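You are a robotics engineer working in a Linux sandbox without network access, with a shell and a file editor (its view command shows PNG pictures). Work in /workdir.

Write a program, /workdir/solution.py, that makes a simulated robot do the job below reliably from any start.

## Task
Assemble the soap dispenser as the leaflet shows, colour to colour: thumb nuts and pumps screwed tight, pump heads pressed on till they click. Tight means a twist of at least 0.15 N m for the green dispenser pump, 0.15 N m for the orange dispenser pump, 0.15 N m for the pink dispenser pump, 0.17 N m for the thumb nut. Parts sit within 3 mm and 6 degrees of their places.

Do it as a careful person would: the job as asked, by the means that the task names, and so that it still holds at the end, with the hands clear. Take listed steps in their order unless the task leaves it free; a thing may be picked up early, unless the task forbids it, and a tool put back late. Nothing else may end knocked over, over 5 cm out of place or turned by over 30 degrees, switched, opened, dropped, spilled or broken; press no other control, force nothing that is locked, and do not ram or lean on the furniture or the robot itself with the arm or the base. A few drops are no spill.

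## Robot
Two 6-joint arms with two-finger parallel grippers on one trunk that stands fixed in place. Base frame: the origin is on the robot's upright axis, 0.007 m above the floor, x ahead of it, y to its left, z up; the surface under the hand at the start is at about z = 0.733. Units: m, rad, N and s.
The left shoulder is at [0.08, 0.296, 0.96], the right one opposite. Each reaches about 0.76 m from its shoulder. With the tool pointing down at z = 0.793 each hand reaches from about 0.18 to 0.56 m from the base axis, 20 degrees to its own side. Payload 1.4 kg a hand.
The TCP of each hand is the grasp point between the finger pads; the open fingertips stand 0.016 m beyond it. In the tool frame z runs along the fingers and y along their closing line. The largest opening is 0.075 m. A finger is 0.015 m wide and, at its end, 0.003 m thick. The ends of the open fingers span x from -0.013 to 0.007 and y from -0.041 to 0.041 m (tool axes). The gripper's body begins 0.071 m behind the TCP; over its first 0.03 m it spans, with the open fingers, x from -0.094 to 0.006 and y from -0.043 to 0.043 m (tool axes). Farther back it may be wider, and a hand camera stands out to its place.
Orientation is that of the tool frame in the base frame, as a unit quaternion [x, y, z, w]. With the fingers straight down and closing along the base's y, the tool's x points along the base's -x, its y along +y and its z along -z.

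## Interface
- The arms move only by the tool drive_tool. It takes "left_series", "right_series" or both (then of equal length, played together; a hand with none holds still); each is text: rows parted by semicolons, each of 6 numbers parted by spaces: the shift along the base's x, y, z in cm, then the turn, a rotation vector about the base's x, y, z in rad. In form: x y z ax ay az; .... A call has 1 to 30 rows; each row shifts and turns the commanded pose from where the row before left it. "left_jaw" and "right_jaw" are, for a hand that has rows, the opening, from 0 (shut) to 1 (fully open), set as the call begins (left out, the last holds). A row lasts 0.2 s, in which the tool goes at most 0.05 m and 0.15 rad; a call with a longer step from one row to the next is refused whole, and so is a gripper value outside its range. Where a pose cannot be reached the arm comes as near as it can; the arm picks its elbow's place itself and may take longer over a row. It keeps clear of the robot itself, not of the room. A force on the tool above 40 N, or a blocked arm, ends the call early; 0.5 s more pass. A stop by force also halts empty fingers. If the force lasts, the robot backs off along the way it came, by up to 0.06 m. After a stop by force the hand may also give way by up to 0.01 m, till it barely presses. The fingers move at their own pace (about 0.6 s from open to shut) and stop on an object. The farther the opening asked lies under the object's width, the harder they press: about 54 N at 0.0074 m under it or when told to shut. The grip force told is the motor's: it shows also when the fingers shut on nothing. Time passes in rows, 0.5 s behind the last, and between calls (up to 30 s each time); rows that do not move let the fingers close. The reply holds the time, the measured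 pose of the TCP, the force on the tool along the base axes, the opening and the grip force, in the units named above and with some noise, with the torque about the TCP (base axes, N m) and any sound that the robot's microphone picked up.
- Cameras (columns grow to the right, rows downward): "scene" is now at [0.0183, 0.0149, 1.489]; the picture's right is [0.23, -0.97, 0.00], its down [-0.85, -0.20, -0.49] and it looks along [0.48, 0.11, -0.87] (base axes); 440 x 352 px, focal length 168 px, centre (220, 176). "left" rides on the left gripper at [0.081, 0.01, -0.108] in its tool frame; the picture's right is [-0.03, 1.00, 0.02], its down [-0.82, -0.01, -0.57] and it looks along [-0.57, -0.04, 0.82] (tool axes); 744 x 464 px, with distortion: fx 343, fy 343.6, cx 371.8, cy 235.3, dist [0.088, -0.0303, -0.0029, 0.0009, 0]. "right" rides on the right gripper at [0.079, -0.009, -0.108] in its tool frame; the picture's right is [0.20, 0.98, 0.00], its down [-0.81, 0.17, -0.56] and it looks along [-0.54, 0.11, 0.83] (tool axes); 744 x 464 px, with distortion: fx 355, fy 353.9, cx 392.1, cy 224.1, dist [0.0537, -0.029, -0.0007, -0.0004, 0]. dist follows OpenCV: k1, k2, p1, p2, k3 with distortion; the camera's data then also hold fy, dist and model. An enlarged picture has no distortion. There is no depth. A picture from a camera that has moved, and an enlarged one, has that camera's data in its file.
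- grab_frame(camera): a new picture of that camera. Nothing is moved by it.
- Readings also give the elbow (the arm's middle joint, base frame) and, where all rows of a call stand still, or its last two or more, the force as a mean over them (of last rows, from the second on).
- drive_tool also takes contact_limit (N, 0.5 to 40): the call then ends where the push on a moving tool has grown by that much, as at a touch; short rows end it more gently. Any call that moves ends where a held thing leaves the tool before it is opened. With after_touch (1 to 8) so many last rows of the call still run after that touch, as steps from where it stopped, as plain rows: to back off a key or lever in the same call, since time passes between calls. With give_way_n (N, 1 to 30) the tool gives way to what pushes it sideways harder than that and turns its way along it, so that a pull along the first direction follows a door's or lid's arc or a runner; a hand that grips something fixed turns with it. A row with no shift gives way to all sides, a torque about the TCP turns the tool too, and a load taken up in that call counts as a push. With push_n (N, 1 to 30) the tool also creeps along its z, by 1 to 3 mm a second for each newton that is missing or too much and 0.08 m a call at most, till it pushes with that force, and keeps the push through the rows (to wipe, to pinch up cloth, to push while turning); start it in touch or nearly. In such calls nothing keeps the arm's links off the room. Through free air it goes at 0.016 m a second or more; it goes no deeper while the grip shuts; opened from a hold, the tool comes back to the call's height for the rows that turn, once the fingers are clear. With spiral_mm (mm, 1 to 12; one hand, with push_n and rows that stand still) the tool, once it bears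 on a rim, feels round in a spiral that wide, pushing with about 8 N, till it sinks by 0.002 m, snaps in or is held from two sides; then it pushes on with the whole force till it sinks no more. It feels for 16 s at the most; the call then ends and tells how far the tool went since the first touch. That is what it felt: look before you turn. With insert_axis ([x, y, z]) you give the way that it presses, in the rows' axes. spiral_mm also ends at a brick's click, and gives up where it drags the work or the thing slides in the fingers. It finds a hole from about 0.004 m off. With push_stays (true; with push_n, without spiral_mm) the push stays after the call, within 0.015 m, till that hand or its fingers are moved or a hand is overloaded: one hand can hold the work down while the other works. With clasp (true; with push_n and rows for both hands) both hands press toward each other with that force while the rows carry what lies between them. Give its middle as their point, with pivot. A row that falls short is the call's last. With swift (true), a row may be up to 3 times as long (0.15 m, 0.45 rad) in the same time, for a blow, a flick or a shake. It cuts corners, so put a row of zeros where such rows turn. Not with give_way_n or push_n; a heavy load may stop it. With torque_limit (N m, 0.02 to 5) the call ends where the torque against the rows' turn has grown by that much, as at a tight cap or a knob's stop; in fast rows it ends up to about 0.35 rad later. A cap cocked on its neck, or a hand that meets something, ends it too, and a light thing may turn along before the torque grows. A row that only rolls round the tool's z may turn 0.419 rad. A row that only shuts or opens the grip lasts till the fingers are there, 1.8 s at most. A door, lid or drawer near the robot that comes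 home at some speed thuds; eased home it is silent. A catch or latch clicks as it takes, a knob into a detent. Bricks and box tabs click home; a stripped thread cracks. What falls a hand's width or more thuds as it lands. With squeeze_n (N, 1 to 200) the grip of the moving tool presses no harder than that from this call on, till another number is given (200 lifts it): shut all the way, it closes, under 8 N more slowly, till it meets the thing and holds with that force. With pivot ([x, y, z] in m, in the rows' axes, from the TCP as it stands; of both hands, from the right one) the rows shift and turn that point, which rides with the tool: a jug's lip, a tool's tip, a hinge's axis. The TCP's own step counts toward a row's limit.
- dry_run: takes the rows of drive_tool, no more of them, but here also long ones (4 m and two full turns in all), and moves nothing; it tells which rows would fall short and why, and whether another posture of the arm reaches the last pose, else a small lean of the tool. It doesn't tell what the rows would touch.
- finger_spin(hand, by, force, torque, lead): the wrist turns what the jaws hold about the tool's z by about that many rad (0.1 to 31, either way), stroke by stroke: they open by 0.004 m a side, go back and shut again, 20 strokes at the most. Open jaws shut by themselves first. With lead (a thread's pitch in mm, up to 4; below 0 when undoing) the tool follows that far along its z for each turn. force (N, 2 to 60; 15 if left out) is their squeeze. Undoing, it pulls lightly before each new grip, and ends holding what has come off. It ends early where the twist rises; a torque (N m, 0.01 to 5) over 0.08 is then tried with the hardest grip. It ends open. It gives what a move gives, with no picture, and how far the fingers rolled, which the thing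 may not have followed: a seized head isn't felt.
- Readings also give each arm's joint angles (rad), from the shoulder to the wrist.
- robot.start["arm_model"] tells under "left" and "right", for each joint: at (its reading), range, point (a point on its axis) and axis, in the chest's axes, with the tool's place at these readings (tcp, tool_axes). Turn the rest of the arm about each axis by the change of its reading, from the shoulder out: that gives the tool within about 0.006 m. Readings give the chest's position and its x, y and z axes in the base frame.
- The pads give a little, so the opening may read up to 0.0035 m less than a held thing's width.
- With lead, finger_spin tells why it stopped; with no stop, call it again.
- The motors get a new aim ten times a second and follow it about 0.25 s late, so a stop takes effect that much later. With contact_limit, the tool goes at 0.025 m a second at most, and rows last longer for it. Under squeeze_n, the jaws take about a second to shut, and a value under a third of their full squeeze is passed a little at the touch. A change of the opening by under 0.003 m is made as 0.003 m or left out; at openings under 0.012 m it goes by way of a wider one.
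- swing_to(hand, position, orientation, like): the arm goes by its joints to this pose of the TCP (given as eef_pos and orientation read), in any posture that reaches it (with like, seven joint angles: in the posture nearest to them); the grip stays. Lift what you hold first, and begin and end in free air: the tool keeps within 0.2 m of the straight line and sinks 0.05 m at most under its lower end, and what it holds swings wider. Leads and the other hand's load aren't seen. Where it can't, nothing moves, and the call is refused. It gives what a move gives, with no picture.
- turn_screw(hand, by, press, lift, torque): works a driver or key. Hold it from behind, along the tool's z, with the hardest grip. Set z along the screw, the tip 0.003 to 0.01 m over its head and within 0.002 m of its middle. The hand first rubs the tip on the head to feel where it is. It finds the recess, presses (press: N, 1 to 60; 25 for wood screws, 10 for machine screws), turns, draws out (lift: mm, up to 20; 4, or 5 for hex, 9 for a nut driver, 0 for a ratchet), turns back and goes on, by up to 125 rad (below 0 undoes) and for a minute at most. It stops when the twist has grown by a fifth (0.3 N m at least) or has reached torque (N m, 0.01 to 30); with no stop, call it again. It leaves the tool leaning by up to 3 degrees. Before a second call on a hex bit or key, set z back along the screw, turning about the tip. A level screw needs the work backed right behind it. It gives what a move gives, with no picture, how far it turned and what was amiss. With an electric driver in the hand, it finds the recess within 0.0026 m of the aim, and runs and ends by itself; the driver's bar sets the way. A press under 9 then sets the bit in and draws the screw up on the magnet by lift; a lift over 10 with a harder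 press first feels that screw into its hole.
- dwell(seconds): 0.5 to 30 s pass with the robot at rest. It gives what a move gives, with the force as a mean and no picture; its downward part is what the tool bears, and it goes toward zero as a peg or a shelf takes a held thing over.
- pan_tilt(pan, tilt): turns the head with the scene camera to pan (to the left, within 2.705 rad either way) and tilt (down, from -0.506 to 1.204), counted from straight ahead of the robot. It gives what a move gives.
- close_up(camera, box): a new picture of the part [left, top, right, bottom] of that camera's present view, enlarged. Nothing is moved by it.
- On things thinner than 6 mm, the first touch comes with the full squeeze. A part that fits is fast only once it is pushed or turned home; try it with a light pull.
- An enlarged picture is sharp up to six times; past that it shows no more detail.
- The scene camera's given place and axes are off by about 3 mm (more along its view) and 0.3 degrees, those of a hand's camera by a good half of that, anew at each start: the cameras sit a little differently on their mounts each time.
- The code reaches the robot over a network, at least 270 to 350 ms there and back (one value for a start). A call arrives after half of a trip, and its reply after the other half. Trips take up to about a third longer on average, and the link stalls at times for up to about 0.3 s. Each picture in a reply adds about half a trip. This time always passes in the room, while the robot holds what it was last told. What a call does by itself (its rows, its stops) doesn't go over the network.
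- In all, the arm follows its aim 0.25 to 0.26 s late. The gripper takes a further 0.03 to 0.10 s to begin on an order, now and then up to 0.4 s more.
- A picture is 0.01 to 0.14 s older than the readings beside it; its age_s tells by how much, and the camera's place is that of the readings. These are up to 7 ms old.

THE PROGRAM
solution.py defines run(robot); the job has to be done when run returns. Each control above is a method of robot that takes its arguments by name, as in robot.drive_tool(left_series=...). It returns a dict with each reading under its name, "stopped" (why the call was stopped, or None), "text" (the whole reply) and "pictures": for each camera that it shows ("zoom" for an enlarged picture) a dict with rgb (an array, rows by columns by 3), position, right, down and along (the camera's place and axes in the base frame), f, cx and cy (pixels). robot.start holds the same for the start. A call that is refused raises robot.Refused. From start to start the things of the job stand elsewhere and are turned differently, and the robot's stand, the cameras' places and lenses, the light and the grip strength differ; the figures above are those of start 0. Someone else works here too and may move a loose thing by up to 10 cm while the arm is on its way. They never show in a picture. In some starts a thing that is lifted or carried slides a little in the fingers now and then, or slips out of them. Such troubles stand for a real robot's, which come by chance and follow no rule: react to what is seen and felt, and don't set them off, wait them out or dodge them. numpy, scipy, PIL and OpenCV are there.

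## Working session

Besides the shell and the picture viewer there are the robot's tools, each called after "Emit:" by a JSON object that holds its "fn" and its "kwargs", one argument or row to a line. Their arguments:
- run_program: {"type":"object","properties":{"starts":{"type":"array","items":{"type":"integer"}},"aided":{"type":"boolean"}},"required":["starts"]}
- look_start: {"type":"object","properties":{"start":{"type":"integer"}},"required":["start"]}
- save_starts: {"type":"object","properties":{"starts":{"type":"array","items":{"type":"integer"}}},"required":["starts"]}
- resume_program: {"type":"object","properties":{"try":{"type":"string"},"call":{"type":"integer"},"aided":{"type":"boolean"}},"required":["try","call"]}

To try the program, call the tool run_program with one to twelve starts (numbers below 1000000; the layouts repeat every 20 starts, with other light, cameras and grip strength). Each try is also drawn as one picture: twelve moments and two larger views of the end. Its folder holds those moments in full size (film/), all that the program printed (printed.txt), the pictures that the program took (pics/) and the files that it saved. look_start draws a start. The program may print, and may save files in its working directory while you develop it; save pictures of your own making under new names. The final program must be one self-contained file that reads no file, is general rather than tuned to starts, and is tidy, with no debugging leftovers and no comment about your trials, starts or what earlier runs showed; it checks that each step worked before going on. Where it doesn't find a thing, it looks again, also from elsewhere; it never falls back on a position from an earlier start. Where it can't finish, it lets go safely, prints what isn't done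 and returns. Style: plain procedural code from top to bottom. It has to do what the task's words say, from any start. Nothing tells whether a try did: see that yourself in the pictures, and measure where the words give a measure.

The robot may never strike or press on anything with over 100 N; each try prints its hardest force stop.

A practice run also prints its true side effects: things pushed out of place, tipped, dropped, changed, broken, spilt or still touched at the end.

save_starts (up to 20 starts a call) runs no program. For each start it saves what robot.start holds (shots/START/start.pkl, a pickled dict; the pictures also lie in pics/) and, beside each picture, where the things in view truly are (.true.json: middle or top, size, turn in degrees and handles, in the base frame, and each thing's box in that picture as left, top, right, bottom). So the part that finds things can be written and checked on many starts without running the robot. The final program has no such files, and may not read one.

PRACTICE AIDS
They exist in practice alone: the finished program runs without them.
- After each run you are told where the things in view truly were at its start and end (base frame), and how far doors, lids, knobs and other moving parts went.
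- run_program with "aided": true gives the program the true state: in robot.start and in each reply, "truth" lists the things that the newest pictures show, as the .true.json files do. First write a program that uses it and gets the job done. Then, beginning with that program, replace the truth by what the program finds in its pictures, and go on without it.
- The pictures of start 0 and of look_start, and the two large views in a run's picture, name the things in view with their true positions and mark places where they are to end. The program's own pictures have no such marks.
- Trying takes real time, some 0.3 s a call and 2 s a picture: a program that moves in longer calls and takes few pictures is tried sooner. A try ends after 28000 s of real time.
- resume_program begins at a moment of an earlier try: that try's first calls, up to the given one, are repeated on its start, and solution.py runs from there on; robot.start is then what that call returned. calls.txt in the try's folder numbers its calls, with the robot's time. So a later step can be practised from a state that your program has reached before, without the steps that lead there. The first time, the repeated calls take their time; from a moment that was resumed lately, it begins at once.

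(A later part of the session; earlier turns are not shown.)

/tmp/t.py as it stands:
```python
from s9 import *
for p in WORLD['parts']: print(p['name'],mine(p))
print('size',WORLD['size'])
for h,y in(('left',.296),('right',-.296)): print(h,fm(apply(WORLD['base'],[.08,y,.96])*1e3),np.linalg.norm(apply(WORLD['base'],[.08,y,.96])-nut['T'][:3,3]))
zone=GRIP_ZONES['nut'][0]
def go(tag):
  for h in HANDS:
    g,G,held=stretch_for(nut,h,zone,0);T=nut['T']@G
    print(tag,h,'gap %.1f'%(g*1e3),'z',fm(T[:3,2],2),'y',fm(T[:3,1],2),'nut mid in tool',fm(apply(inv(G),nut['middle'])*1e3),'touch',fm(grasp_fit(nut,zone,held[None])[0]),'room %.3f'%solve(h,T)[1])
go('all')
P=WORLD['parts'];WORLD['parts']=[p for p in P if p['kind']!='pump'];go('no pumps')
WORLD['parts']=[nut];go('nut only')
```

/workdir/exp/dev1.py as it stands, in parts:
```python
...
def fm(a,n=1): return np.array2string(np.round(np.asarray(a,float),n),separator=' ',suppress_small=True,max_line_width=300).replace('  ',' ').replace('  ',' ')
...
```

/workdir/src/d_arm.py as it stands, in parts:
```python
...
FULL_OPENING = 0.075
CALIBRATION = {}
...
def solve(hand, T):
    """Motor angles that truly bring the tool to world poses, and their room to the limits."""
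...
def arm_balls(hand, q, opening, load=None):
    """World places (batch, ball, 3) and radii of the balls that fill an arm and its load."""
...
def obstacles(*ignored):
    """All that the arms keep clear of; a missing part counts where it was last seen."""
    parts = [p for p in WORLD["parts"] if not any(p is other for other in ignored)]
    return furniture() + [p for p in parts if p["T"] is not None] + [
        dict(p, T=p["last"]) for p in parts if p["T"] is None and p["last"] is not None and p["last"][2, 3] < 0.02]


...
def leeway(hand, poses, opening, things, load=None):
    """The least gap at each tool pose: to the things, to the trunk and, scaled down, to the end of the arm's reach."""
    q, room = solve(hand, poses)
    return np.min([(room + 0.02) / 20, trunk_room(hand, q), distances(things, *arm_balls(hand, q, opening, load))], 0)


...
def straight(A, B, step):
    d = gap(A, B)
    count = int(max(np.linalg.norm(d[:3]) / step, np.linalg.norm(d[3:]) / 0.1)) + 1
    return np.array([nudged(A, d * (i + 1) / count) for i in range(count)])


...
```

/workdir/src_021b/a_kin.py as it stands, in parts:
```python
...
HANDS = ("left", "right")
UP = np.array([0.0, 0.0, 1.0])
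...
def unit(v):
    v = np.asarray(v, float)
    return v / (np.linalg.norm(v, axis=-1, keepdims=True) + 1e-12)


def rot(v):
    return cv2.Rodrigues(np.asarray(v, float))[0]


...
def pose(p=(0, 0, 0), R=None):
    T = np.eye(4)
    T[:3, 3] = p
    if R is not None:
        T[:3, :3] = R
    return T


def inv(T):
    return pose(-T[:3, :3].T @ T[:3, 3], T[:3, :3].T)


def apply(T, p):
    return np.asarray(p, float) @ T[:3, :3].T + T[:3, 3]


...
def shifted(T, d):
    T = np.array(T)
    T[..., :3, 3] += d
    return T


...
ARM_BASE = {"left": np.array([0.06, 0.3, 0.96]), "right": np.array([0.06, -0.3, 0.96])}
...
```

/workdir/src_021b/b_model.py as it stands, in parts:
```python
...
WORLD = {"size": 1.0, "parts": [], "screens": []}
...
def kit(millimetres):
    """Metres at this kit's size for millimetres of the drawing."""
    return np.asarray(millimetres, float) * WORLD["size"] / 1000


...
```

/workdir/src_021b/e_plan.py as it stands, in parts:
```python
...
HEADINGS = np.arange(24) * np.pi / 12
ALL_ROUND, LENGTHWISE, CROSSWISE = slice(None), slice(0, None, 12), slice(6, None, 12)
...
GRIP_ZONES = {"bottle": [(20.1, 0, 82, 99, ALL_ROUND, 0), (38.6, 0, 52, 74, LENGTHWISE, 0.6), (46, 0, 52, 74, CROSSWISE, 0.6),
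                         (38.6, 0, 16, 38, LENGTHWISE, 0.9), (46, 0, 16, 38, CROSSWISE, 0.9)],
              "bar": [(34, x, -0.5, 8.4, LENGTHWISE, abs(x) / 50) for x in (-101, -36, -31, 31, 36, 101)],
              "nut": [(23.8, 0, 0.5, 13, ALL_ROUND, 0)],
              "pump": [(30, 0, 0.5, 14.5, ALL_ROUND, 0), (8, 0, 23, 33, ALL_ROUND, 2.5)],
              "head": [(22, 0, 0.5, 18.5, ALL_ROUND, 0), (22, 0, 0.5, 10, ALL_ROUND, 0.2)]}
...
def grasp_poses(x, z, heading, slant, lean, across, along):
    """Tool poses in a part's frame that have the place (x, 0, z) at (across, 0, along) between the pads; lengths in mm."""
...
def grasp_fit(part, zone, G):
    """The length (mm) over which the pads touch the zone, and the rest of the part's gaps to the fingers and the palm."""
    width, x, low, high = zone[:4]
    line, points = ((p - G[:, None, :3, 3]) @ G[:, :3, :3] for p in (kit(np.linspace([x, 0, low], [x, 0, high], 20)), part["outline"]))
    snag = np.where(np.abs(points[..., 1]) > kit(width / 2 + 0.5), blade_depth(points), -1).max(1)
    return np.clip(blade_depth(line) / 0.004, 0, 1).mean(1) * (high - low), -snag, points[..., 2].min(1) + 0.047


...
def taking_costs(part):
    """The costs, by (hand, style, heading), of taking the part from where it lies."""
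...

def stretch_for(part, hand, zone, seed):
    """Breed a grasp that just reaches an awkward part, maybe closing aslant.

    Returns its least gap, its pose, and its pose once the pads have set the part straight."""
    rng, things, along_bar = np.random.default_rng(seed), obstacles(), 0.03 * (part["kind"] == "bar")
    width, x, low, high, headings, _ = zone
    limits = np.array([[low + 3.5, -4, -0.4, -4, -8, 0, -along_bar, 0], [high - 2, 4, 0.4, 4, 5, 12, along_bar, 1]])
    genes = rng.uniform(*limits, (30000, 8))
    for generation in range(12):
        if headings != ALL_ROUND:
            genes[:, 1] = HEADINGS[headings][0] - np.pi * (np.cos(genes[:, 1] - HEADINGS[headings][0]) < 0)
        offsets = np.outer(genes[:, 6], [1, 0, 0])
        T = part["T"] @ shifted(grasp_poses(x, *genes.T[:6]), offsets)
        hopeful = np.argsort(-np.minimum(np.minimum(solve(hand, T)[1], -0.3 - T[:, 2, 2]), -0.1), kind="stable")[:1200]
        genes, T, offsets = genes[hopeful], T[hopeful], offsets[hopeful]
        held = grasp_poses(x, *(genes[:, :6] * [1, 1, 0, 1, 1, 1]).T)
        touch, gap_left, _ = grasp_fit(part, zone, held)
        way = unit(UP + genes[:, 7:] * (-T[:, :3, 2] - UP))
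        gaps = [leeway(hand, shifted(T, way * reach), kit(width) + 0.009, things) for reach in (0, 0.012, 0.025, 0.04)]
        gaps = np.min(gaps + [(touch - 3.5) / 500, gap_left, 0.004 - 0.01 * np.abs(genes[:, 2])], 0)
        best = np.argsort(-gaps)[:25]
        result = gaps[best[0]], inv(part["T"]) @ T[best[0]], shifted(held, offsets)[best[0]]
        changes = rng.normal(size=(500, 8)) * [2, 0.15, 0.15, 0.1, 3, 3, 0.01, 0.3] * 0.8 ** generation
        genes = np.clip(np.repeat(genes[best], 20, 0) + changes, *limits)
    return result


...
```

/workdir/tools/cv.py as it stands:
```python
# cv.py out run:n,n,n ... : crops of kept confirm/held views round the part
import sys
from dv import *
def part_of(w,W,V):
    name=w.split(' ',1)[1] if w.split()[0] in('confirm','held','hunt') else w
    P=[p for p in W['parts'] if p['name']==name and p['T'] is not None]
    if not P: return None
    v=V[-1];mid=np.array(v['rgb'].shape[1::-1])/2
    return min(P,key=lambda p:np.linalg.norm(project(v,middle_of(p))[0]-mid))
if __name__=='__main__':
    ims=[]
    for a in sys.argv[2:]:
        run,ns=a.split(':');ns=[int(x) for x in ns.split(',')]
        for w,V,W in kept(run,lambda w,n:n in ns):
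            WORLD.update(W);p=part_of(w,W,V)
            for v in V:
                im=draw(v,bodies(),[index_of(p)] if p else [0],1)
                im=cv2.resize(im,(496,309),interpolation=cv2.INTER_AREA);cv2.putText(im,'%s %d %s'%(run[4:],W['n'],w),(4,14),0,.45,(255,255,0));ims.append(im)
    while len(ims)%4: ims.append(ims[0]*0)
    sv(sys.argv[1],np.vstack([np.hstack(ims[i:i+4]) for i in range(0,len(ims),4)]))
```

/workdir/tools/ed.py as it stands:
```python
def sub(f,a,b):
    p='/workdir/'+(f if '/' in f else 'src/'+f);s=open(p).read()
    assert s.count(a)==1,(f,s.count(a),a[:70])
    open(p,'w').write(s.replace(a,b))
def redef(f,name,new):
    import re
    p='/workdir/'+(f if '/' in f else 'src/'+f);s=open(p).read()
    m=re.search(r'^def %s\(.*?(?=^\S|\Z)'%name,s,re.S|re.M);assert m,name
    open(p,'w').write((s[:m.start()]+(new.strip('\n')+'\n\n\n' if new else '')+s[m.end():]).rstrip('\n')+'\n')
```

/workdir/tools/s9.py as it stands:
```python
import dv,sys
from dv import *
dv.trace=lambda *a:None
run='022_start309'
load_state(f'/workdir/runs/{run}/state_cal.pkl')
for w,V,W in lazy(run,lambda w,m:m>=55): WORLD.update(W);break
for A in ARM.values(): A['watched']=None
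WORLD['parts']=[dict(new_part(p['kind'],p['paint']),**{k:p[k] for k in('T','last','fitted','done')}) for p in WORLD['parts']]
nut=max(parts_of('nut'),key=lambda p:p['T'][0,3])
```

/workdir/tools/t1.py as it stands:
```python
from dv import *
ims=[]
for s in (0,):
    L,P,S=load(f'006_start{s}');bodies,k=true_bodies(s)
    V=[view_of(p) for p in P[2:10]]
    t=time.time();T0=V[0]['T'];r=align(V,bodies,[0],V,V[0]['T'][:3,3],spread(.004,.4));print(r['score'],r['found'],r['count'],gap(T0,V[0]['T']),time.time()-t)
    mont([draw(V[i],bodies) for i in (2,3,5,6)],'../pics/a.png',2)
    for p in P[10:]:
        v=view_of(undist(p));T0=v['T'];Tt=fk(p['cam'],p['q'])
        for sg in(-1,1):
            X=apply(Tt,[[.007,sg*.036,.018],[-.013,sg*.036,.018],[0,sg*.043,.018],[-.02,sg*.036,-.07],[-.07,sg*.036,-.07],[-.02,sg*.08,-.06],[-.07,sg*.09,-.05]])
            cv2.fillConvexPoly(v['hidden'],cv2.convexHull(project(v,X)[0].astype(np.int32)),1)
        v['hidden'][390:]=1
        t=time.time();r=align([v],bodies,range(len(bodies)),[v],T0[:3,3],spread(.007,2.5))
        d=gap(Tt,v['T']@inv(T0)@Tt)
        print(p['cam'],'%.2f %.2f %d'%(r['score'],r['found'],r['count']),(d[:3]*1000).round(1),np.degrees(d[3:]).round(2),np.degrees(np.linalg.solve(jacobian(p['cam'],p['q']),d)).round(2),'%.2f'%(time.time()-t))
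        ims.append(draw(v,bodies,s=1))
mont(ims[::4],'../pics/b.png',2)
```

```bash
cd /workdir/tools; cp /tmp/t.py t1.py; python3 t1.py
```

```text
green bottle [-249.3 -122.1 49.1] yaw 38 tilt 0.0
orange bottle [57.4 92.5 49.1] yaw 125 tilt 0.0
pink bottle [-284.4 -52.8 49.1] yaw 2 tilt 0.1
bar [-25.1 -93.3 15.4] yaw 0 tilt 0.0
green pump [217.1 -53.6 48.1] yaw -0 tilt 0.0
orange pump [ 217.4 -132.3 48.1] yaw -0 tilt 0.0
pink pump [217.1 25.1 48.1] yaw -0 tilt 0.0
green head [-87.3 67.6 10.4] yaw -113 tilt 0.0
orange head [-217.8 -164.4 10.3] yaw -100 tilt 0.0
pink head [-130.3 -185.8 10.3] yaw 58 tilt 0.0
nut [ 80.1 -164.6 9.3] yaw -0 tilt 0.0
nut [173.4 46.3 9.5] yaw -0 tilt 0.0
size 0.9844787324204924
left [-477.6 -151.9 205. ] 0.7106246527778811
right [-104.1 -611.2 205. ] 0.7425553077507066
all left gap 0.2 z [ 0.68 0.38 -0.63] y [-0.67 0.68 -0.31] nut mid in tool [ 6.3 0.8 13.6] touch [3.8] room 0.022
all right gap -11.6 z [ 0.21 0.83 -0.51] y [-0.94 0.02 -0.34] nut mid in tool [ 0.1 1.4 13.7] touch [6.1] room -0.252
no pumps left gap 0.2 z [ 0.68 0.38 -0.63] y [-0.67 0.68 -0.31] nut mid in tool [ 6.3 0.8 13.6] touch [3.8] room 0.022
no pumps right gap -11.6 z [ 0.19 0.85 -0.5 ] y [-0.94 0.01 -0.33] nut mid in tool [ 5.2 1.3 13.9] touch [5.2] room -0.250
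nut only left gap 0.4 z [ 0.68 0.38 -0.63] y [-0.68 0.64 -0.35] nut mid in tool [ 6.2 1.4 14.5] touch [3.8] room 0.081
nut only right gap -11.4 z [ 0.19 0.84 -0.5 ] y [-0.94 0.01 -0.34] nut mid in tool [ 2. 1.3 13.9] touch [6.1] room -0.248
```

View /workdir/runs/022_start309/film/02_90s.png

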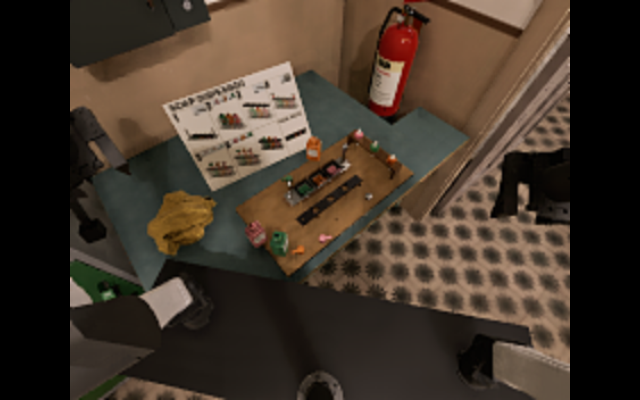

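```bash
cd /workdir/tools; n=$(grep -m1 'TROUBLE' ../runs/022_start315/trace.txt | cut -d' ' -f1); echo $n; ./tr.sh 022_start315 $((n-26)) $((n+3)) '.' 260 | grep -v locate | tail -28; cat tr.sh; sed -n '/^def show/,/^def /p;/^def trace/,/^def /p' ../exp/dev1.py | cut -c1-260
```

```text
1010
984 grip 20.1 21.21
987 held orange head f=0.75 s=0.31 [-0.1 0 -0.1][-0.2 0.2 0.5] at [-225.7 -149.8 45.9] y67 t0.1 TRUE [-226.2 -148.4 45.4] y67 t0
987 held orange head f=0.63 s=0.28 [-0.2 0 0.2][1.7 0.3 -4.7] at [-225.4 -149.1 45.5] y72 t0.0 TRUE [-226.2 -148.4 45.4] y67 t0
991 watch right 4.89 0.62 0.04 0.31 0.37 0.03
994 held orange head f=0.72 s=0.32 [-0.1 0 0.1][-0.1 -0.2 0.5] at [-0.5 -7 149.7] y-0 t0.5 TRUE [-0.4 -7.7 150.2] y0 t1
994 held orange head f=0.71 s=0.32 [-0.1 0 0.1][-0.1 -0.2 0.5] at [-0.5 -7 149.7] y-0 t0.5 TRUE [-0.4 -7.7 150.2] y0 t1
994 over 0.39 5.58
998 held orange head f=0.66 s=0.35 [0.3 0.1 -0.3][0.3 0.2 -1.1] at [-0.3 -9.2 138.3] y1 t0.1 TRUE [-1.1 -9.8 138.3] y0 t0
998 held orange head f=0.68 s=0.35 [0.3 0.1 -0.3][1 0.2 -3.2] at [0 -9.2 138.3] y3 t0.1 TRUE [-1.1 -9.8 138.3] y0 t0
998 below orange pump f=0.62 s=0.25 [0.2 -0.1 0.][0 0 0.] at [0.3 -0.3 84.6] y0 t0.0 TRUE [0 0 84.] y138 t0
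999 peck 0 [0 0.] [-1.3 -0.2 8.3][0.4 0.2 0.3] F [-0.7 0.7 1.2] [0.03 -0.01 0.03] dq [-3 27 4 8 -40 0.] open 20.1 grip 50.1
1002 held orange head f=0.69 s=0.31 [0.1 0 -0.1][0.7 0.1 -1.9] at [-0.4 -8.5 129.9] y2 t0.5 TRUE [-0.4 -9.1 130.4] y0 t1
1002 held orange head f=0.70 s=0.32 [0.1 0 -0.1][0.8 0.1 -2.2] at [-0.3 -8.5 129.9] y3 t0.5 TRUE [-0.4 -9.1 130.4] y0 t1
1002 below orange pump f=0.62 s=0.26 [0.1 0 0.][0 0 0.] at [0.4 -0.3 84.6] y0 t0.0 TRUE [-0.7 -0.7 84.] y138 t0
1002 engaged? [-1.1 0.1 9.][0.5 0.1 2.2]
1003 press 6 [-0.5 0.1 9.3][0.6 0.1 2.3] F [2.4 1.1 6.5] [-0.07 0.08 0.] dq [2 33 20 13 -58 -1.] open 20.1 grip 50.2
1004 press 9 [-0.7 -0.5 5.5][0.4 0.2 2.2] F [-2.6 0.7 6.3] [0.03 -0.07 -0.02] dq [0 46 23 26 -80 -3.] open 20.1 grip 50.1
1005 press 12 [0.2 -0.1 4.8][0.5 0.2 2.2] F [2.4 1 11.2] [-0.13 0.09 0.02] dq [3 58 36 32 -110 -3.] open 20.1 grip 50.3
1006 press 15 [-0.4 -0.3 2.7][0.5 0.2 2.3] F [0.1 1.6 14.2] [-0.09 0.01 -0.03] dq [1 77 36 45 -137 -2.] open 20.1 grip 49.9
1007 press 18 [-0.3 -0.2 2.7][0.6 0.1 2.3] F [2 2 13.6] [0.01 0.13 0.03] dq [-1 94 44 53 -165 -4.] open 20.1 grip 50.3
1008 SAID heard: snap | stopped in row 2 (left hand): the force on the tool passed its limit at 40 N (the readings are from after the stop); the commanded pose is now the measured one
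1010 TROUBLE orange head stopped in row 2 (left hand): the force on the tool passed its limit at 40 N (the readings are from after the stop); the commanded pose is now the measured one
1012 plan orange head 9 9 3.37
#!/bin/bash
# tr.sh run from to pattern
awk -v a=$2 -v b=$3 '$1>=a && $1<=b' /workdir/runs/$1/trace.txt | grep -E "^[0-9]+ [0-9/]+ ($4)" | sed -E 's/ n=[0-9]+//; s/ c=0.00//; s/\[ /[/g; s/ \]/]/g; s/-0\. /0 /g; s/([0-9])\. /\1 /g; s/ yaw / y/g; s/ tilt / t/g; s/^([0-9]+) [0-9/]+/\1/' | cut -c1-${5:-170}
def trace(what,*a):
    if TR is None and what not in ('plan','recognised'): return
    if what=='drive':
        h,r=a;A=ARM[h];LOG.append((h,A['aim'],A['q'],A['wrench'],r['clock']))
        ROB['Mz']='Mz %.2f'%A['wrench'][5]
        x=[l for l in r['text'].split('\n') if not l.startswith(STD)]
        if not x: return
        s='SAID '+' | '.join(x)
    elif what=='locate': s='locate %s n=%d found=%.2f far=%.1f %s'%(a[0],a[1]['count'],a[1]['found'],a[1]['far'],fg(a[2]))
    elif what in('held','seen','below'): s='%s %s n=%d f=%.2f s=%.2f c=%.2f %s at %s %s'%(what,a[0]['name'],a[1]['count'],a[1]['found'],a[1]['score'],a[1].get('covered',0),fg(a[2]),mine(a[0]),truth_of(a[0]))
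    elif what=='recognised':
        F=sorted(a[1],key=lambda f:-f[0]);F=F[:1]+[f for f in F[1:] if np.abs(f[2]-F[0][2])[:3,2].max()>.2 or np.linalg.norm((f[2]-F[0][2])[:3,3])>.004][:1]
        s='recognised %s (%d) '%(a[0]['name'],len(a[1]))+' | '.join('%.2f %.2f %s'%(f[0],f[1],mine(dict(a[0],T=f[2]))) for f in F)+(' '+truth_of(dict(a[0],T=F[0][2])) if F else '')
    elif what=='settle': s='settle %s %d %.2f'%(a[0],a[1],a[2]*1000)
    else: s=what+' '+' '.join(fm(x,2) if isinstance(x,(np.ndarray,float,np.floating)) else str(x) for x in a)
    if TR is None: return print(s)
    TR.write('%d %.0f/%.0f %s\n'%(ROB['n'],ROB['clock'],time.time()-T0,s));TR.flush()
ROB={'n':0,'clock':0,'truth':{}}
class Spy:
    def __init__(s,r): s.r=r;s.start=r.start;s.Refused=r.Refused
    def __getattr__(s,k):
        def f(**kw):
            ROB['n']+=1;r=getattr(s.r,k)(**kw);ROB['clock']=r.get('clock',ROB['clock']);ROB['last']=r if 'left_grip_force' in r else ROB.get('last')
            if r.get('truth'):
                new=r['truth'];nn=[t for t in new if 'nut' in t['name']];on=[t for t in ROB['truth'] if 'nut' in t['name']]
                if len(nn)==1 and len(on)==2: on=[max(on,key=lambda t:np.linalg.norm(np.subtract(t['centre'],nn[0]['centre'])) if not any(a['held'] is not None and a['held']['kind']=='nut' for a in ARM.values()) else -t.get('stamp',0)*t.get('moving',0))]
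                elif len(nn)==2: on=[]
                for t in nn: t['stamp']=ROB['n'];t['moving']=all(t['centre']!=u['centre'] for u in ROB['truth']) or any(t['centre']==u['centre'] and u.get('moving') for u in ROB['truth'])
                ROB['truth']=new+on+[t for t in ROB['truth'] if t['name'] not in [u['name'] for u in new] and 'nut' not in t['name']]
            return r
        return f
def mine(p):
def show(hand,part,P,tag):
    A=ARM[hand];R=WORLD['base'][:3,:3];F=R@A['wrench'][:3];M=R@A['wrench'][3:]+np.cross(tool(hand)[:3,3]-P[:3,3],F)
    trace(tag,fg(gap(P,part['T'])),'F',fm(F),fm(M,2),'dq',fm((A['aim']-A['q']-A['bias'])*1e3,0),'open %.1f'%(A['opening']*1e3),'grip',ROB['last'][hand+'_grip_force'])
def keep(what,*views):
```

```bash
cd /workdir/tools; n=$(grep -m1 'TROUBLE' ../runs/022_start303/trace.txt | cut -d' ' -f1); echo $n; ./tr.sh 022_start303 $((n-14)) $((n+50)) 'press|seen|TROUBLE|SAID|recognised pink head|do ' 220 | tail -22; python3 cv.py /tmp/a.png 022_start303:$n
```

```text
916
904 press 6 [-0.5 -0.1 4.4][0.4 0.5 0.4] F [-2.2 0.4 4.4] [0.02 -0.04 -0.02] dq [-2 36 19 25 -67 -1.] open 20.8 grip 57.2
905 press 9 [-0.4 0 3.5][0.4 0.5 0.4] F [-1 0.5 8.4] [-0.08 -0.02 -0.02] dq [-1 52 29 39 -103 -1.] open 20.8 grip 56.8
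906 press 12 [-1 0.2 2.6][0.5 0.7 0.4] F [-1.1 0.7 10.9] [-0.09 -0.03 -0.03] dq [-1 69 37 51 -140 -1.] open 20.8 grip 56.6
907 press 15 [-1.3 0.3 1.7][0.5 0.7 0.4] F [-0.1 0.5 13.8] [-0.05 -0.01 -0.05] dq [-1 87 45 64 -176 -2.] open 20.8 grip 57.2
908 SAID heard: snap
908 press 18 [-1.5 0.1 -1.6][0.5 0.7 0.4] F [-3.7 0.9 14.7] [0.01 -0.05 -0.02] dq [-1 105 44 87 -209 -2.] open 20.8 grip 57.3
916 seen pink head f=0.35 s=0.15 c=0.25 [-0.4 1.5 -0.6][-0.3 0 -1.5] at [65.1 -7.7 124.9] y-2 t0.3 TRUE [64.7 -8.6 125.7] y-2 t4
916 TROUBLE pink head it isn't where it was expected
924 recognised pink head (13) 1.71 0.75 [65.7 -7.9 125.4] y0 t0.0 | 1.57 0.75 [78.2 9.6 102.1] y0 t0.0 TRUE [64.7 -8.6 125.7] y-2 t4
924 do green head left True lean 50 [-66 -8.5 125.4] y0 t0.0
928 seen green head f=0.71 s=0.28 c=0.75 [0.1 -0.3 -0.2][0 0 -0.9] at [-177.4 31.7 10.3] y-58 t0.0 TRUE [-176.9 31.7 11.] y-58 t0
931 seen green head f=0.59 s=0.21 c=-0.11 [0.3 0.1 -0.][0 0 -0.5] at [-177.1 31.9 10.2] y-59 t0.0 TRUE [-176.9 31.7 11.] y-58 t0
953 press 6 [-0.4 -0.8 9.4][0.1 0.1 0.] F [3.1 0.6 5.9] [-0.01 0.12 0.04] dq [0 31 22 61 -34 0.] open 20.5 grip 56.9
954 press 9 [0.2 -1.3 9.7][0.2 0.1 -0.1] F [-0.7 0.7 6.4] [-0.02 -0.04 -0.03] dq [4 44 35 90 -54 -1.] open 20.5 grip 57.2
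955 press 12 [-0.2 -1.7 9.3][0.1 0.2 -0.1] F [-0.3 0.8 9.8] [-0.05 0.01 -0.05] dq [2 58 47 116 -69 2.] open 20.5 grip 57.1
956 press 15 [-0.4 -1.5 8.8][0.2 0.3 -0.] F [0.4 1 13.3] [-0.02 0 0.] dq [1 71 60 144 -89 1.] open 20.5 grip 56.4
957 press 18 [-0.6 -1.7 1.9][-0.2 0.9 0.] F [2.6 2 14.] [-0.08 0.02 -0.02] dq [2 68 71 179 -105 4.] open 20.5 grip 56.3
958 press 21 [-2 -2.5 -0.3][-0.3 1.2 -0.1] F [3 2.3 13.9] [-0.04 0.14 0.] dq [1 82 77 210 -121 3.] open 20.5 grip 57.3
959 SAID heard: snap
959 press 24 [-1.9 -2.6 -2.3][-0.6 1.2 -0.1] F [3.5 2.9 16.3] [0.01 0.02 0.01] dq [-2 92 89 240 -134 4.] open 20.5 grip 57.1
```

```bash
cd /workdir/tools; cat > t1.py <<'E'
from s9 import *
rng=np.random.default_rng(0);part=nut
for pos in ([173.4,46.3],[172,35.2],[185,30]):
  part['T']=pose([pos[0]/1e3,pos[1]/1e3,0.0]);T0=part['T'];print(pos)
  things=obstacles(part)
  for a in HEADINGS[::2]:
    way=rot(UP*a)[:,1];t=time.time()
    g=rng.uniform([4,-.3,-.45,-1.2,-6,4],[9,.3,.45,1.2,3,12],(6000,6));g[:,1]+=a+np.pi*rng.integers(2,size=len(g))
    T=shifted(grasp_poses(0,*g.T),T0[:3,3]-way*(0.012+0.009))
    res=[]
    for h in HANDS:
        U=T[np.argsort(-np.minimum(solve(h,T)[1],.1),kind='stable')[:600]]
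        gaps=np.min([leeway(h,shifted(U,s),0,things) for s in (0.03*UP,0*UP,0.015*way,0.03*way)],0)
        i=gaps.argmax();res.append('%s %.1f z%s'%(h,gaps[i]*1e3,fm(U[i,:3,2],2)))
    part['T']=shifted(T0,0.025*way);c=taking_costs(part).min();part['T']=T0
    print(' ',fm(way[:2],2),*res,'cost %.1f'%c,'%.1fs'%(time.time()-t))
E
python3 t1.py
```

```text
[173.4, 46.3]
  [0. 1.] left -13.6 z[ 0.78 0.01 -0.62] right -27.0 z[ 0.77 0.42 -0.48] cost inf 0.7s
  [-0.5 0.87] left -9.6 z[ 0.74 0.26 -0.62] right -18.8 z[ 0.43 0.72 -0.54] cost inf 0.6s
  [-0.87 0.5 ] left -13.0 z[ 0.57 0.32 -0.75] right -16.3 z[ 0.32 0.77 -0.55] cost inf 0.6s
  [-1. 0.] left -23.8 z[ 0.4 0.79 -0.47] right -17.8 z[ 0.31 0.78 -0.55] cost inf 0.5s
  [-0.87 -0.5 ] left -23.0 z[ 0.78 -0.41 -0.48] right -18.5 z[-0. 0.89 -0.45] cost inf 0.5s
  [-0.5 -0.87] left -14.0 z[ 0.82 -0.04 -0.57] right -44.5 z[-0.49 0.78 -0.4 ] cost inf 0.6s
  [-0. -1.] left -12.7 z[ 0.82 -0.07 -0.57] right -31.2 z[ 0.56 0.48 -0.67] cost inf 0.6s
  [ 0.5 -0.87] left -7.3 z[ 0.74 0.34 -0.58] right -20.7 z[ 0.49 0.56 -0.67] cost inf 0.6s
  [ 0.87 -0.5 ] left -7.4 z[ 0.74 0.35 -0.58] right -16.7 z[ 0.47 0.69 -0.55] cost inf 0.6s
  [ 1. -0.] left -19.0 z[ 0.49 0.55 -0.67] right -14.6 z[ 0.12 0.85 -0.52] cost inf 0.5s
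  [0.87 0.5 ] left -19.6 z[ 0.77 -0.36 -0.53] right -19.5 z[ 0.16 0.68 -0.72] cost inf 0.5s
  [0.5 0.87] left -12.6 z[ 0.77 -0.04 -0.63] right -39.2 z[-0.37 0.75 -0.56] cost inf 0.5s
[172, 35.2]
  [0. 1.] left -14.2 z[ 0.82 -0.07 -0.57] right -21.6 z[ 0.72 0.44 -0.53] cost inf 0.6s
  [-0.5 0.87] left -11.0 z[ 0.8 0.17 -0.58] right -16.9 z[ 0.3 0.56 -0.77] cost inf 0.6s
  [-0.87 0.5 ] left -14.3 z[ 0.56 0.28 -0.78] right -13.1 z[ 0.29 0.78 -0.55] cost inf 0.6s
  [-1. 0.] left -20.7 z[ 0.44 0.74 -0.51] right -14.1 z[ 0.35 0.77 -0.54] cost inf 0.5s
  [-0.87 -0.5 ] left -22.6 z[ 0.74 -0.43 -0.51] right -19.2 z[ 0.13 0.71 -0.69] cost inf 0.5s
  [-0.5 -0.87] left -13.9 z[ 0.82 -0.14 -0.55] right -41.4 z[-0.43 0.77 -0.48] cost inf 0.6s
  [-0. -1.] left -13.3 z[ 0.83 -0.09 -0.55] right -25.1 z[ 0.75 0.42 -0.51] cost inf 0.6s
  [ 0.5 -0.87] left -8.9 z[ 0.75 0.17 -0.63] right -16.9 z[ 0.47 0.68 -0.56] cost inf 0.6s
  [ 0.87 -0.5 ] left -12.6 z[ 0.65 0.4 -0.65] right -13.5 z[ 0.25 0.8 -0.55] cost inf 0.6s
  [ 1. -0.] left -18.5 z[ 0.43 0.73 -0.53] right -12.3 z[ 0.32 0.79 -0.53] cost inf 0.5s
  [0.87 0.5 ] left -20.9 z[ 0.77 -0.44 -0.46] right -17.5 z[ 0.21 0.6 -0.77] cost inf 0.5s
  [0.5 0.87] left -13.9 z[ 0.81 -0.06 -0.59] right -34.3 z[-0.46 0.78 -0.43] cost inf 0.6s
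[185, 30]
  [0. 1.] left -15.6 z[ 0.82 -0.15 -0.55] right -21.1 z[ 0.44 0.5 -0.74] cost inf 0.6s
  [-0.5 0.87] left -13.3 z[ 0.78 0.15 -0.61] right -16.6 z[ 0.53 0.62 -0.58] cost inf 0.6s
  [-0.87 0.5 ] left -15.9 z[ 0.62 0.31 -0.72] right -14.0 z[ 0.43 0.72 -0.54] cost inf 0.6s
  [-1. 0.] left -27.2 z[ 0.43 0.72 -0.55] right -13.6 z[ 0.32 0.78 -0.54] cost inf 0.5s
  [-0.87 -0.5 ] left -24.9 z[ 0.78 -0.43 -0.46] right -19.9 z[-0.02 0.87 -0.49] cost inf 0.5s
  [-0.5 -0.87] left -15.9 z[ 0.56 0.2 -0.8 ] right -41.4 z[-0.39 0.75 -0.53] cost inf 0.5s
  [-0. -1.] left -15.1 z[ 0.8 -0.11 -0.59] right -25.5 z[ 0.68 0.47 -0.57] cost inf 0.6s
  [ 0.5 -0.87] left -12.3 z[ 0.74 0.24 -0.62] right -18.6 z[ 0.4 0.71 -0.58] cost inf 0.6s
  [ 0.87 -0.5 ] left -12.5 z[ 0.61 0.29 -0.74] right -15.0 z[ 0.43 0.71 -0.56] cost inf 0.6s
  [ 1. -0.] left -21.9 z[ 0.45 0.7 -0.55] right -13.9 z[ 0.12 0.84 -0.54] cost inf 0.5s
  [0.87 0.5 ] left -22.9 z[ 0.75 -0.41 -0.51] right -17.3 z[ 0.04 0.83 -0.55] cost inf 0.5s
  [0.5 0.87] left -16.4 z[ 0.61 0.14 -0.78] right -35.8 z[-0.33 0.74 -0.58] cost inf 0.5s
```

```bash
cd /workdir; cp -r src src_022
cd tools; python3 - <<'E'
from ed import *
redef('e_plan.py','stretch_for','''
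def stretch_for(part, hand, zone, aside, seed):
    """Breed a grasp that just reaches an awkward part: maybe aslant, or so far aside that one closing finger sweeps it in.

    Returns its least gap, its pose, and its pose once the pads have centred the part and set it straight."""
    rng, along_bar = np.random.default_rng(seed), 0.03 * (part["kind"] == "bar")
    width, x, low, high, headings, _ = zone
    opening = min(kit(width) + 0.009 + 2 * aside, FULL_OPENING)
    aside = (opening - kit(width) - 0.009) / 2
    limits = np.array([[low + 3.5, -4, -0.4, -4, -8, 0, -along_bar, -aside, 0], [high - 2, 4, 0.4, 4, 5, 12, along_bar, aside, 1]])
    genes = limits[0] + rng.random((30000, 9)) * np.ptp(limits, axis=0)
    for generation in range(12):
        if headings != ALL_ROUND:
            genes[:, 1] = HEADINGS[headings][0] - np.pi * (np.cos(genes[:, 1] - HEADINGS[headings][0]) < 0)
        offsets = np.outer(genes[:, 6], [1, 0, 0])
        T = part["T"] @ shifted(grasp_poses(x, *genes.T[:6]), offsets)
        T = shifted(T, genes[:, 7:8] * T[:, :3, 1] * [1, 1, 0])
        hopeful = np.argsort(-np.minimum(np.minimum(solve(hand, T)[1], -0.3 - T[:, 2, 2]), -0.1), kind="stable")[:1200]
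        genes, T, offsets = genes[hopeful], T[hopeful], offsets[hopeful]
        held = grasp_poses(x, *(genes[:, :6] * [1, 1, 0, 1, 1, 1]).T)
        touch, gap_left, _ = grasp_fit(part, zone, held)
        touch -= np.abs(T[:, 2, 1]) * (width / 2 + 1000 * np.abs(genes[:, 7]))
        way = unit(UP + genes[:, 8:] * (-T[:, :3, 2] - UP))
        gaps = [leeway(hand, shifted(T, way * reach), opening, obstacles()) for reach in (0, 0.012, 0.025, 0.04)]
        gaps += [leeway(hand, T, closing, obstacles(part)) for closing in np.arange(kit(width), opening - 0.01, 0.018)]
        gaps = np.min(gaps + [(touch - 2.5) / 1000, gap_left, 0.004 - 0.01 * np.abs(genes[:, 2])], 0)
        best = np.argsort(-gaps)[:25]
        result = gaps[best[0]], inv(part["T"]) @ T[best[0]], shifted(held, offsets)[best[0]]
        changes = rng.normal(size=(500, 9)) * [2, 0.15, 0.15, 0.1, 3, 3, 0.01, 0.006, 0.3] * 0.8 ** generation
        genes = np.clip(np.repeat(genes[best], 20, 0) + changes, *limits)
    return result
''')
E
cat > t1.py <<'E'
from s9 import *
zone=GRIP_ZONES['nut'][0]
for pos in ([173.4,46.3],[172,35.2],[185,30],[180,70]):
  nut['T']=pose([pos[0]/1e3,pos[1]/1e3,0.0]);print(pos)
  for h,a in (('left',0),('left',.01),('left',.03),('right',0),('right',.03)):
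    t=time.time();g,G,held=stretch_for(nut,h,zone,a,0);T=nut['T']@G
    print(' ',h,a,'gap %.1f'%(g*1e3),'z',fm(T[:3,2],2),'y',fm(T[:3,1],2),'nut mid in tool',fm(apply(inv(G),nut['middle'])*1e3),'touch',fm(grasp_fit(nut,zone,held[None])[0]),'room %.3f'%solve(h,T)[1],'%.0fs'%(time.time()-t))
E
python3 t1.py
```

```text
[173.4, 46.3]
  left 0 gap -0.5 z [ 0.68 0.38 -0.62] y [-0.65 0.7 -0.29] nut mid in tool [ 4.9 1. 14.1] touch [5.5] room 0.047 3s
  left 0.01 gap -1.6 z [ 0.66 0.43 -0.62] y [-0.68 0.69 -0.25] nut mid in tool [ 6.2 -4.2 14.8] touch [5.1] room 0.081 4s
  left 0.03 gap -1.5 z [ 0.78 0.19 -0.59] y [-0.17 0.98 0.08] nut mid in tool [ 5.2 -20.5 12. ] touch [3.7] room 0.059 5s
  right 0 gap -11.8 z [ 0.22 0.83 -0.52] y [-0.92 0. -0.39] nut mid in tool [-2. 1.5 13.5] touch [4.9] room -0.251 3s
  right 0.03 gap -11.9 z [ 0.12 0.84 -0.53] y [-0.91 -0.11 -0.39] nut mid in tool [ 9.8 -13.3 17. ] touch [5.6] room -0.235 4s
[172, 35.2]
  left 0 gap -2.5 z [ 0.72 0.29 -0.63] y [-0.57 0.77 -0.3 ] nut mid in tool [6.3 1.2 8.8] touch [3.7] room 0.038 3s
  left 0.01 gap -3.0 z [ 0.72 0.3 -0.63] y [-0.55 0.8 -0.25] nut mid in tool [ 7.3 -0.1 10.4] touch [2.7] room -0.039 4s
  left 0.03 gap -3.8 z [ 0.66 0.37 -0.65] y [-0.63 0.75 -0.22] nut mid in tool [ 7.2 -7.5 14. ] touch [4.5] room -0.068 5s
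  right 0 gap -11.2 z [ 0.28 0.8 -0.53] y [-0.92 0.06 -0.39] nut mid in tool [ 4.3 1. 11. ] touch [6.3] room -0.126 2s
  right 0.03 gap -10.0 z [ 0.27 0.81 -0.52] y [-0.95 0.14 -0.27] nut mid in tool [ 12.8 -18.6 17.2] touch [1.9] room 0.180 4s
[185, 30]
  left 0 gap -1.3 z [ 0.78 0.19 -0.59] y [-0.46 0.82 -0.34] nut mid in tool [ 5. 1.1 13.4] touch [5.4] room -0.027 3s
  left 0.01 gap -2.3 z [ 0.75 0.25 -0.61] y [-0.49 0.83 -0.26] nut mid in tool [ 6.4 -5.4 14.6] touch [5.4] room -0.060 4s
  left 0.03 gap -3.1 z [ 0.7 0.36 -0.62] y [-0.56 0.81 -0.17] nut mid in tool [ 8.1 -19.5 14.8] touch [5.] room -0.075 5s
  right 0 gap -8.7 z [ 0.33 0.78 -0.53] y [-0.94 0.24 -0.24] nut mid in tool [ 7.6 0.9 13.9] touch [2.5] room -0.143 3s
  right 0.03 gap -10.1 z [-0.14 0.85 -0.52] y [-0.85 -0.36 -0.37] nut mid in tool [ 11.4 -17.4 17.1] touch [5.1] room -0.064 4s
[180, 70]
  left 0 gap -0.0 z [ 0.8 0.21 -0.56] y [-0.06 0.96 0.27] nut mid in tool [ 4.7 -1.1 13.8] touch [5.8] room 0.018 3s
  left 0.01 gap -0.8 z [ 0.81 0.14 -0.57] y [-0.02 0.98 0.22] nut mid in tool [ 5.9 1.1 14.5] touch [4.9] room -0.027 4s
  left 0.03 gap -4.1 z [ 0.68 0.44 -0.59] y [-0.68 0.67 -0.28] nut mid in tool [ 3.3 -8. 16. ] touch [5.4] room 0.043 5s
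  right 0 gap -16.9 z [ 0.26 0.87 -0.43] y [-0.92 0.08 -0.39] nut mid in tool [ 8.3 1.6 13.7] touch [1.8] room -0.357 2s
  right 0.03 gap -14.8 z [ 0.1 0.89 -0.45] y [-0.92 -0.09 -0.39] nut mid in tool [ 14.2 -16.5 17.5] touch [2.6] room -0.316 4s
```

```bash
cd /workdir/tools; grep -n -B1 -A4 '^LINKS\|^JOINT_LOW\|^ARM_BASE' ../src/a_kin.py | head -20; sed -n '/^def joint_errors/,/^def true_tool/p' ../src/d_arm.py; cat > t1.py <<'E'
from s9 import *
print('scale',CALIBRATION['x'][-1],len(CALIBRATION['x']))
for h in HANDS:
  B=apply(WORLD['base'],ARM_BASE[h]);d=nut['T'][:3,3]-B;a=np.arctan2(d[1],d[0]);print(h,fm(B*1e3),'nut at',np.hypot(*d[:2]))
  for lean in (35,40,45,50,55,60,70):
    R=np.arange(.6,.76,.001);out=[]
    G=grasp_poses(0,7+0*R,a+np.pi,0,-np.radians(lean),1,11)
    if G[0,2,0]<0 or G[0,0,2]*d[0]+G[0,1,2]*d[1]<0: G=grasp_poses(0,7+0*R,a,0,np.radians(lean),1,11)
    T=shifted(G,B*[1,1,0]+np.outer(R,unit(d*[1,1,0])));q,room=solve(h,T)
    i=np.flatnonzero(room>0).max();pts,rad=arm_balls(h,q[i:i+1],0.03);z=pts[0,:,2]-rad
    print('  ',lean,fm(T[0,:3,2],2),'reach',R[room>0].max().round(3),R[room>-.12].max().round(3),'lowest %.1f'%(z.min()*1e3),'ball',z.argmin(),len(z),'q',fm(q[i],2))
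E
python3 t1.py
```

```text
80-JOINT_AXIS = (2, 1, 1, 1, 2, 0)
81:LINKS = np.array([[0.02, 0, 0], [0, 0, 0.264], [0.245, 0, 0.06], [0.074, 0, 0], [0, 0, 0], [0.1663, 0, -0.044]])
82-FLANGE = np.array([[0.0, 0, 1], [0, 1, 0], [-1, 0, 0]])
83:JOINT_LOW = np.array([-2.5, -1.536, -1.536, -1.536, -1.536, -2.059])
84-JOINT_HIGH = np.array([2.5, 2.059, 1.483, 1.536, 1.536, 2.059])
85-JOINT_ZERO = np.array([0, 0, np.pi / 2, 0, np.pi / 2, 0])
86-JOINT_SIGN = {"left": np.array([-1, 1, 1, 1, 1, -1]), "right": np.array([1, 1, 1, 1, -1, 1])}
87:ARM_BASE = {"left": np.array([0.06, 0.3, 0.96]), "right": np.array([0.06, -0.3, 0.96])}
88-
89-
90-def chain(hand, q):
91-    """Joint places, joint axes and tool pose for joint angles of any batch shape."""
def joint_errors(hand, q, x):
    e = x[ERRORS[hand]]
    return e[:6] + e[6:12] * weight_torques(hand, q) + e[24:30]


def mounting(hand, q, x):
    """The base frame as an arm has it. The robot's own correction of it fades as the arm stretches."""
    e, foot = x[ERRORS[hand]], pose(ARM_BASE[hand])
    corrected, plain = (WORLD["base"] @ nudged(foot, d) @ inv(foot) for d in (e[12:18], e[30:]))
    shift, half_bend = e[12:15] - e[30:33], np.maximum(q[..., 2] + 1.33, 0.2) / 2
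    lean = q[..., 1] + half_bend
    outward = (shift[0] * np.cos(q[..., 0]) + shift[1] * np.sin(q[..., 0])) * np.sin(lean) + shift[2] * np.cos(lean)
    share = np.minimum(0.035 * np.sin(half_bend) / (np.abs(outward) + 1e-9), 1)
    return plain + share[..., None, None] * (corrected - plain)


def rescaled(T, factor):
    """Poses moved away from the head camera, whose pictures leave the kit's distance open."""
    T = np.array(T)
    T[..., :3, 3] = WORLD["eye"][:3, 3] + (T[..., :3, 3] - WORLD["eye"][:3, 3]) * factor
    return T


def true_tool(hand, q, x=None):
scale -0.009210066686854956 73
left [-495.6 -161.4 205. ] nut at 0.7005259973420428Traceback (most recent call last):
  File "/workdir/tools/t1.py", line 10, in <module>
    i=np.flatnonzero(room>0).max();pts,rad=arm_balls(h,q[i:i+1],0.03);z=pts[0,:,2]-rad
    return umr_maximum(a, axis, None, out, keepdims, initial, where)
ValueError: zero-size array to reduction operation maximum which has no identity
```

```bash
cd /workdir/tools; cat > t1.py <<'E'
from s9 import *
for h in HANDS:
  B=apply(WORLD['base'],ARM_BASE[h]);d=nut['T'][:3,3]-B;a=np.arctan2(d[1],d[0]);print(h,fm(B*1e3),'nut at',np.hypot(*d[:2]))
  for lean in (35,40,45,50,55,60,70):
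    R=np.arange(.55,.78,.001);out=[]
    for hd in (a,a+np.pi):
      for sg in (1,-1):
        X=grasp_poses(0,7+0*R,hd,0,sg*np.radians(lean),1,11)
        if X[0,2,0]>0 and X[0,:2,2]@d[:2]>0: G1=X
        if X[0,2,0]<0 and X[0,:2,2]@d[:2]>0: G2=X
    for tag,G in(('x up',G1),('x down',G2)):
      T=shifted(G,B*[1,1,0]+np.outer(R,unit(d*[1,1,0])));q,room=solve(h,T)
      if not (room>0).any(): continue
      i=np.flatnonzero(room>0).max();pts,rad=arm_balls(h,q[i:i+1],0.03);z=pts[0,:,2]-rad
      print('  ',lean,tag,fm(T[0,:3,2],2),'reach',R[room>0].max().round(3),R[room>-.12].max().round(3),'lowest %.1f'%(z.min()*1e3),'ball',z.argmin(),len(z),'q',fm(q[i],2))
E
python3 t1.py
```

```text
left [-495.6 -161.4 205. ] nut at 0.7005259973420428
   35 x down [ 0.55 0.17 -0.82] reach 0.637 0.639 lowest 0.2 ball 3 97 q [-0.39 1.37 -1.06 0.55 0.03 0.04]
   40 x down [ 0.61 0.19 -0.77] reach 0.657 0.659 lowest 0.1 ball 3 97 q [-0.39 1.39 -1.06 0.45 0.03 0.04]
   45 x down [ 0.68 0.21 -0.71] reach 0.676 0.678 lowest 0.0 ball 3 97 q [-0.39 1.42 -1.06 0.34 0.03 0.04]
   50 x down [ 0.73 0.23 -0.64] reach 0.694 0.696 lowest -0.0 ball 3 97 q [-0.39 1.46 -1.09 0.24 0.03 0.04]
   55 x down [ 0.78 0.24 -0.57] reach 0.71 0.711 lowest -8.0 ball 88 97 q [-0.39 1.49 -1.1 0.13 0.03 0.04]
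   60 x down [ 0.83 0.26 -0.5 ] reach 0.724 0.725 lowest -22.4 ball 88 97 q [-0.39 1.53 -1.1 0.01 0.03 0.04]
   70 x down [ 0.9 0.28 -0.34] reach 0.745 0.747 lowest -50.8 ball 88 97 q [-0.39 1.59 -1.09 -0.25 0.03 0.04]
right [-117.1 -627. 205. ] nut at 0.7333244174733309
   35 x down [ 0.23 0.53 -0.82] reach 0.638 0.64 lowest 0.2 ball 35 97 q [ 0.48 1.38 -1.05 0.57 0.01 0.03]
   40 x down [ 0.25 0.59 -0.77] reach 0.658 0.66 lowest 0.1 ball 35 97 q [ 0.48 1.4 -1.05 0.46 0.01 0.03]
   45 x down [ 0.28 0.65 -0.71] reach 0.677 0.679 lowest 0.1 ball 35 97 q [ 0.48 1.42 -1.06 0.35 0.01 0.03]
   50 x down [ 0.3 0.7 -0.64] reach 0.695 0.696 lowest 0.0 ball 35 97 q [ 0.48 1.46 -1.09 0.25 0.01 0.03]
   55 x down [ 0.32 0.75 -0.57] reach 0.71 0.712 lowest -12.7 ball 88 97 q [ 0.48 1.47 -1.04 0.11 0.01 0.03]
   60 x down [ 0.34 0.8 -0.5 ] reach 0.724 0.726 lowest -27.1 ball 88 97 q [ 0.48 1.5 -1.04 -0. 0.01 0.03]
   70 x down [ 0.37 0.86 -0.34] reach 0.746 0.748 lowest -55.6 ball 88 97 q [ 0.48 1.59 -1.08 -0.23 0.01 0.03]
```

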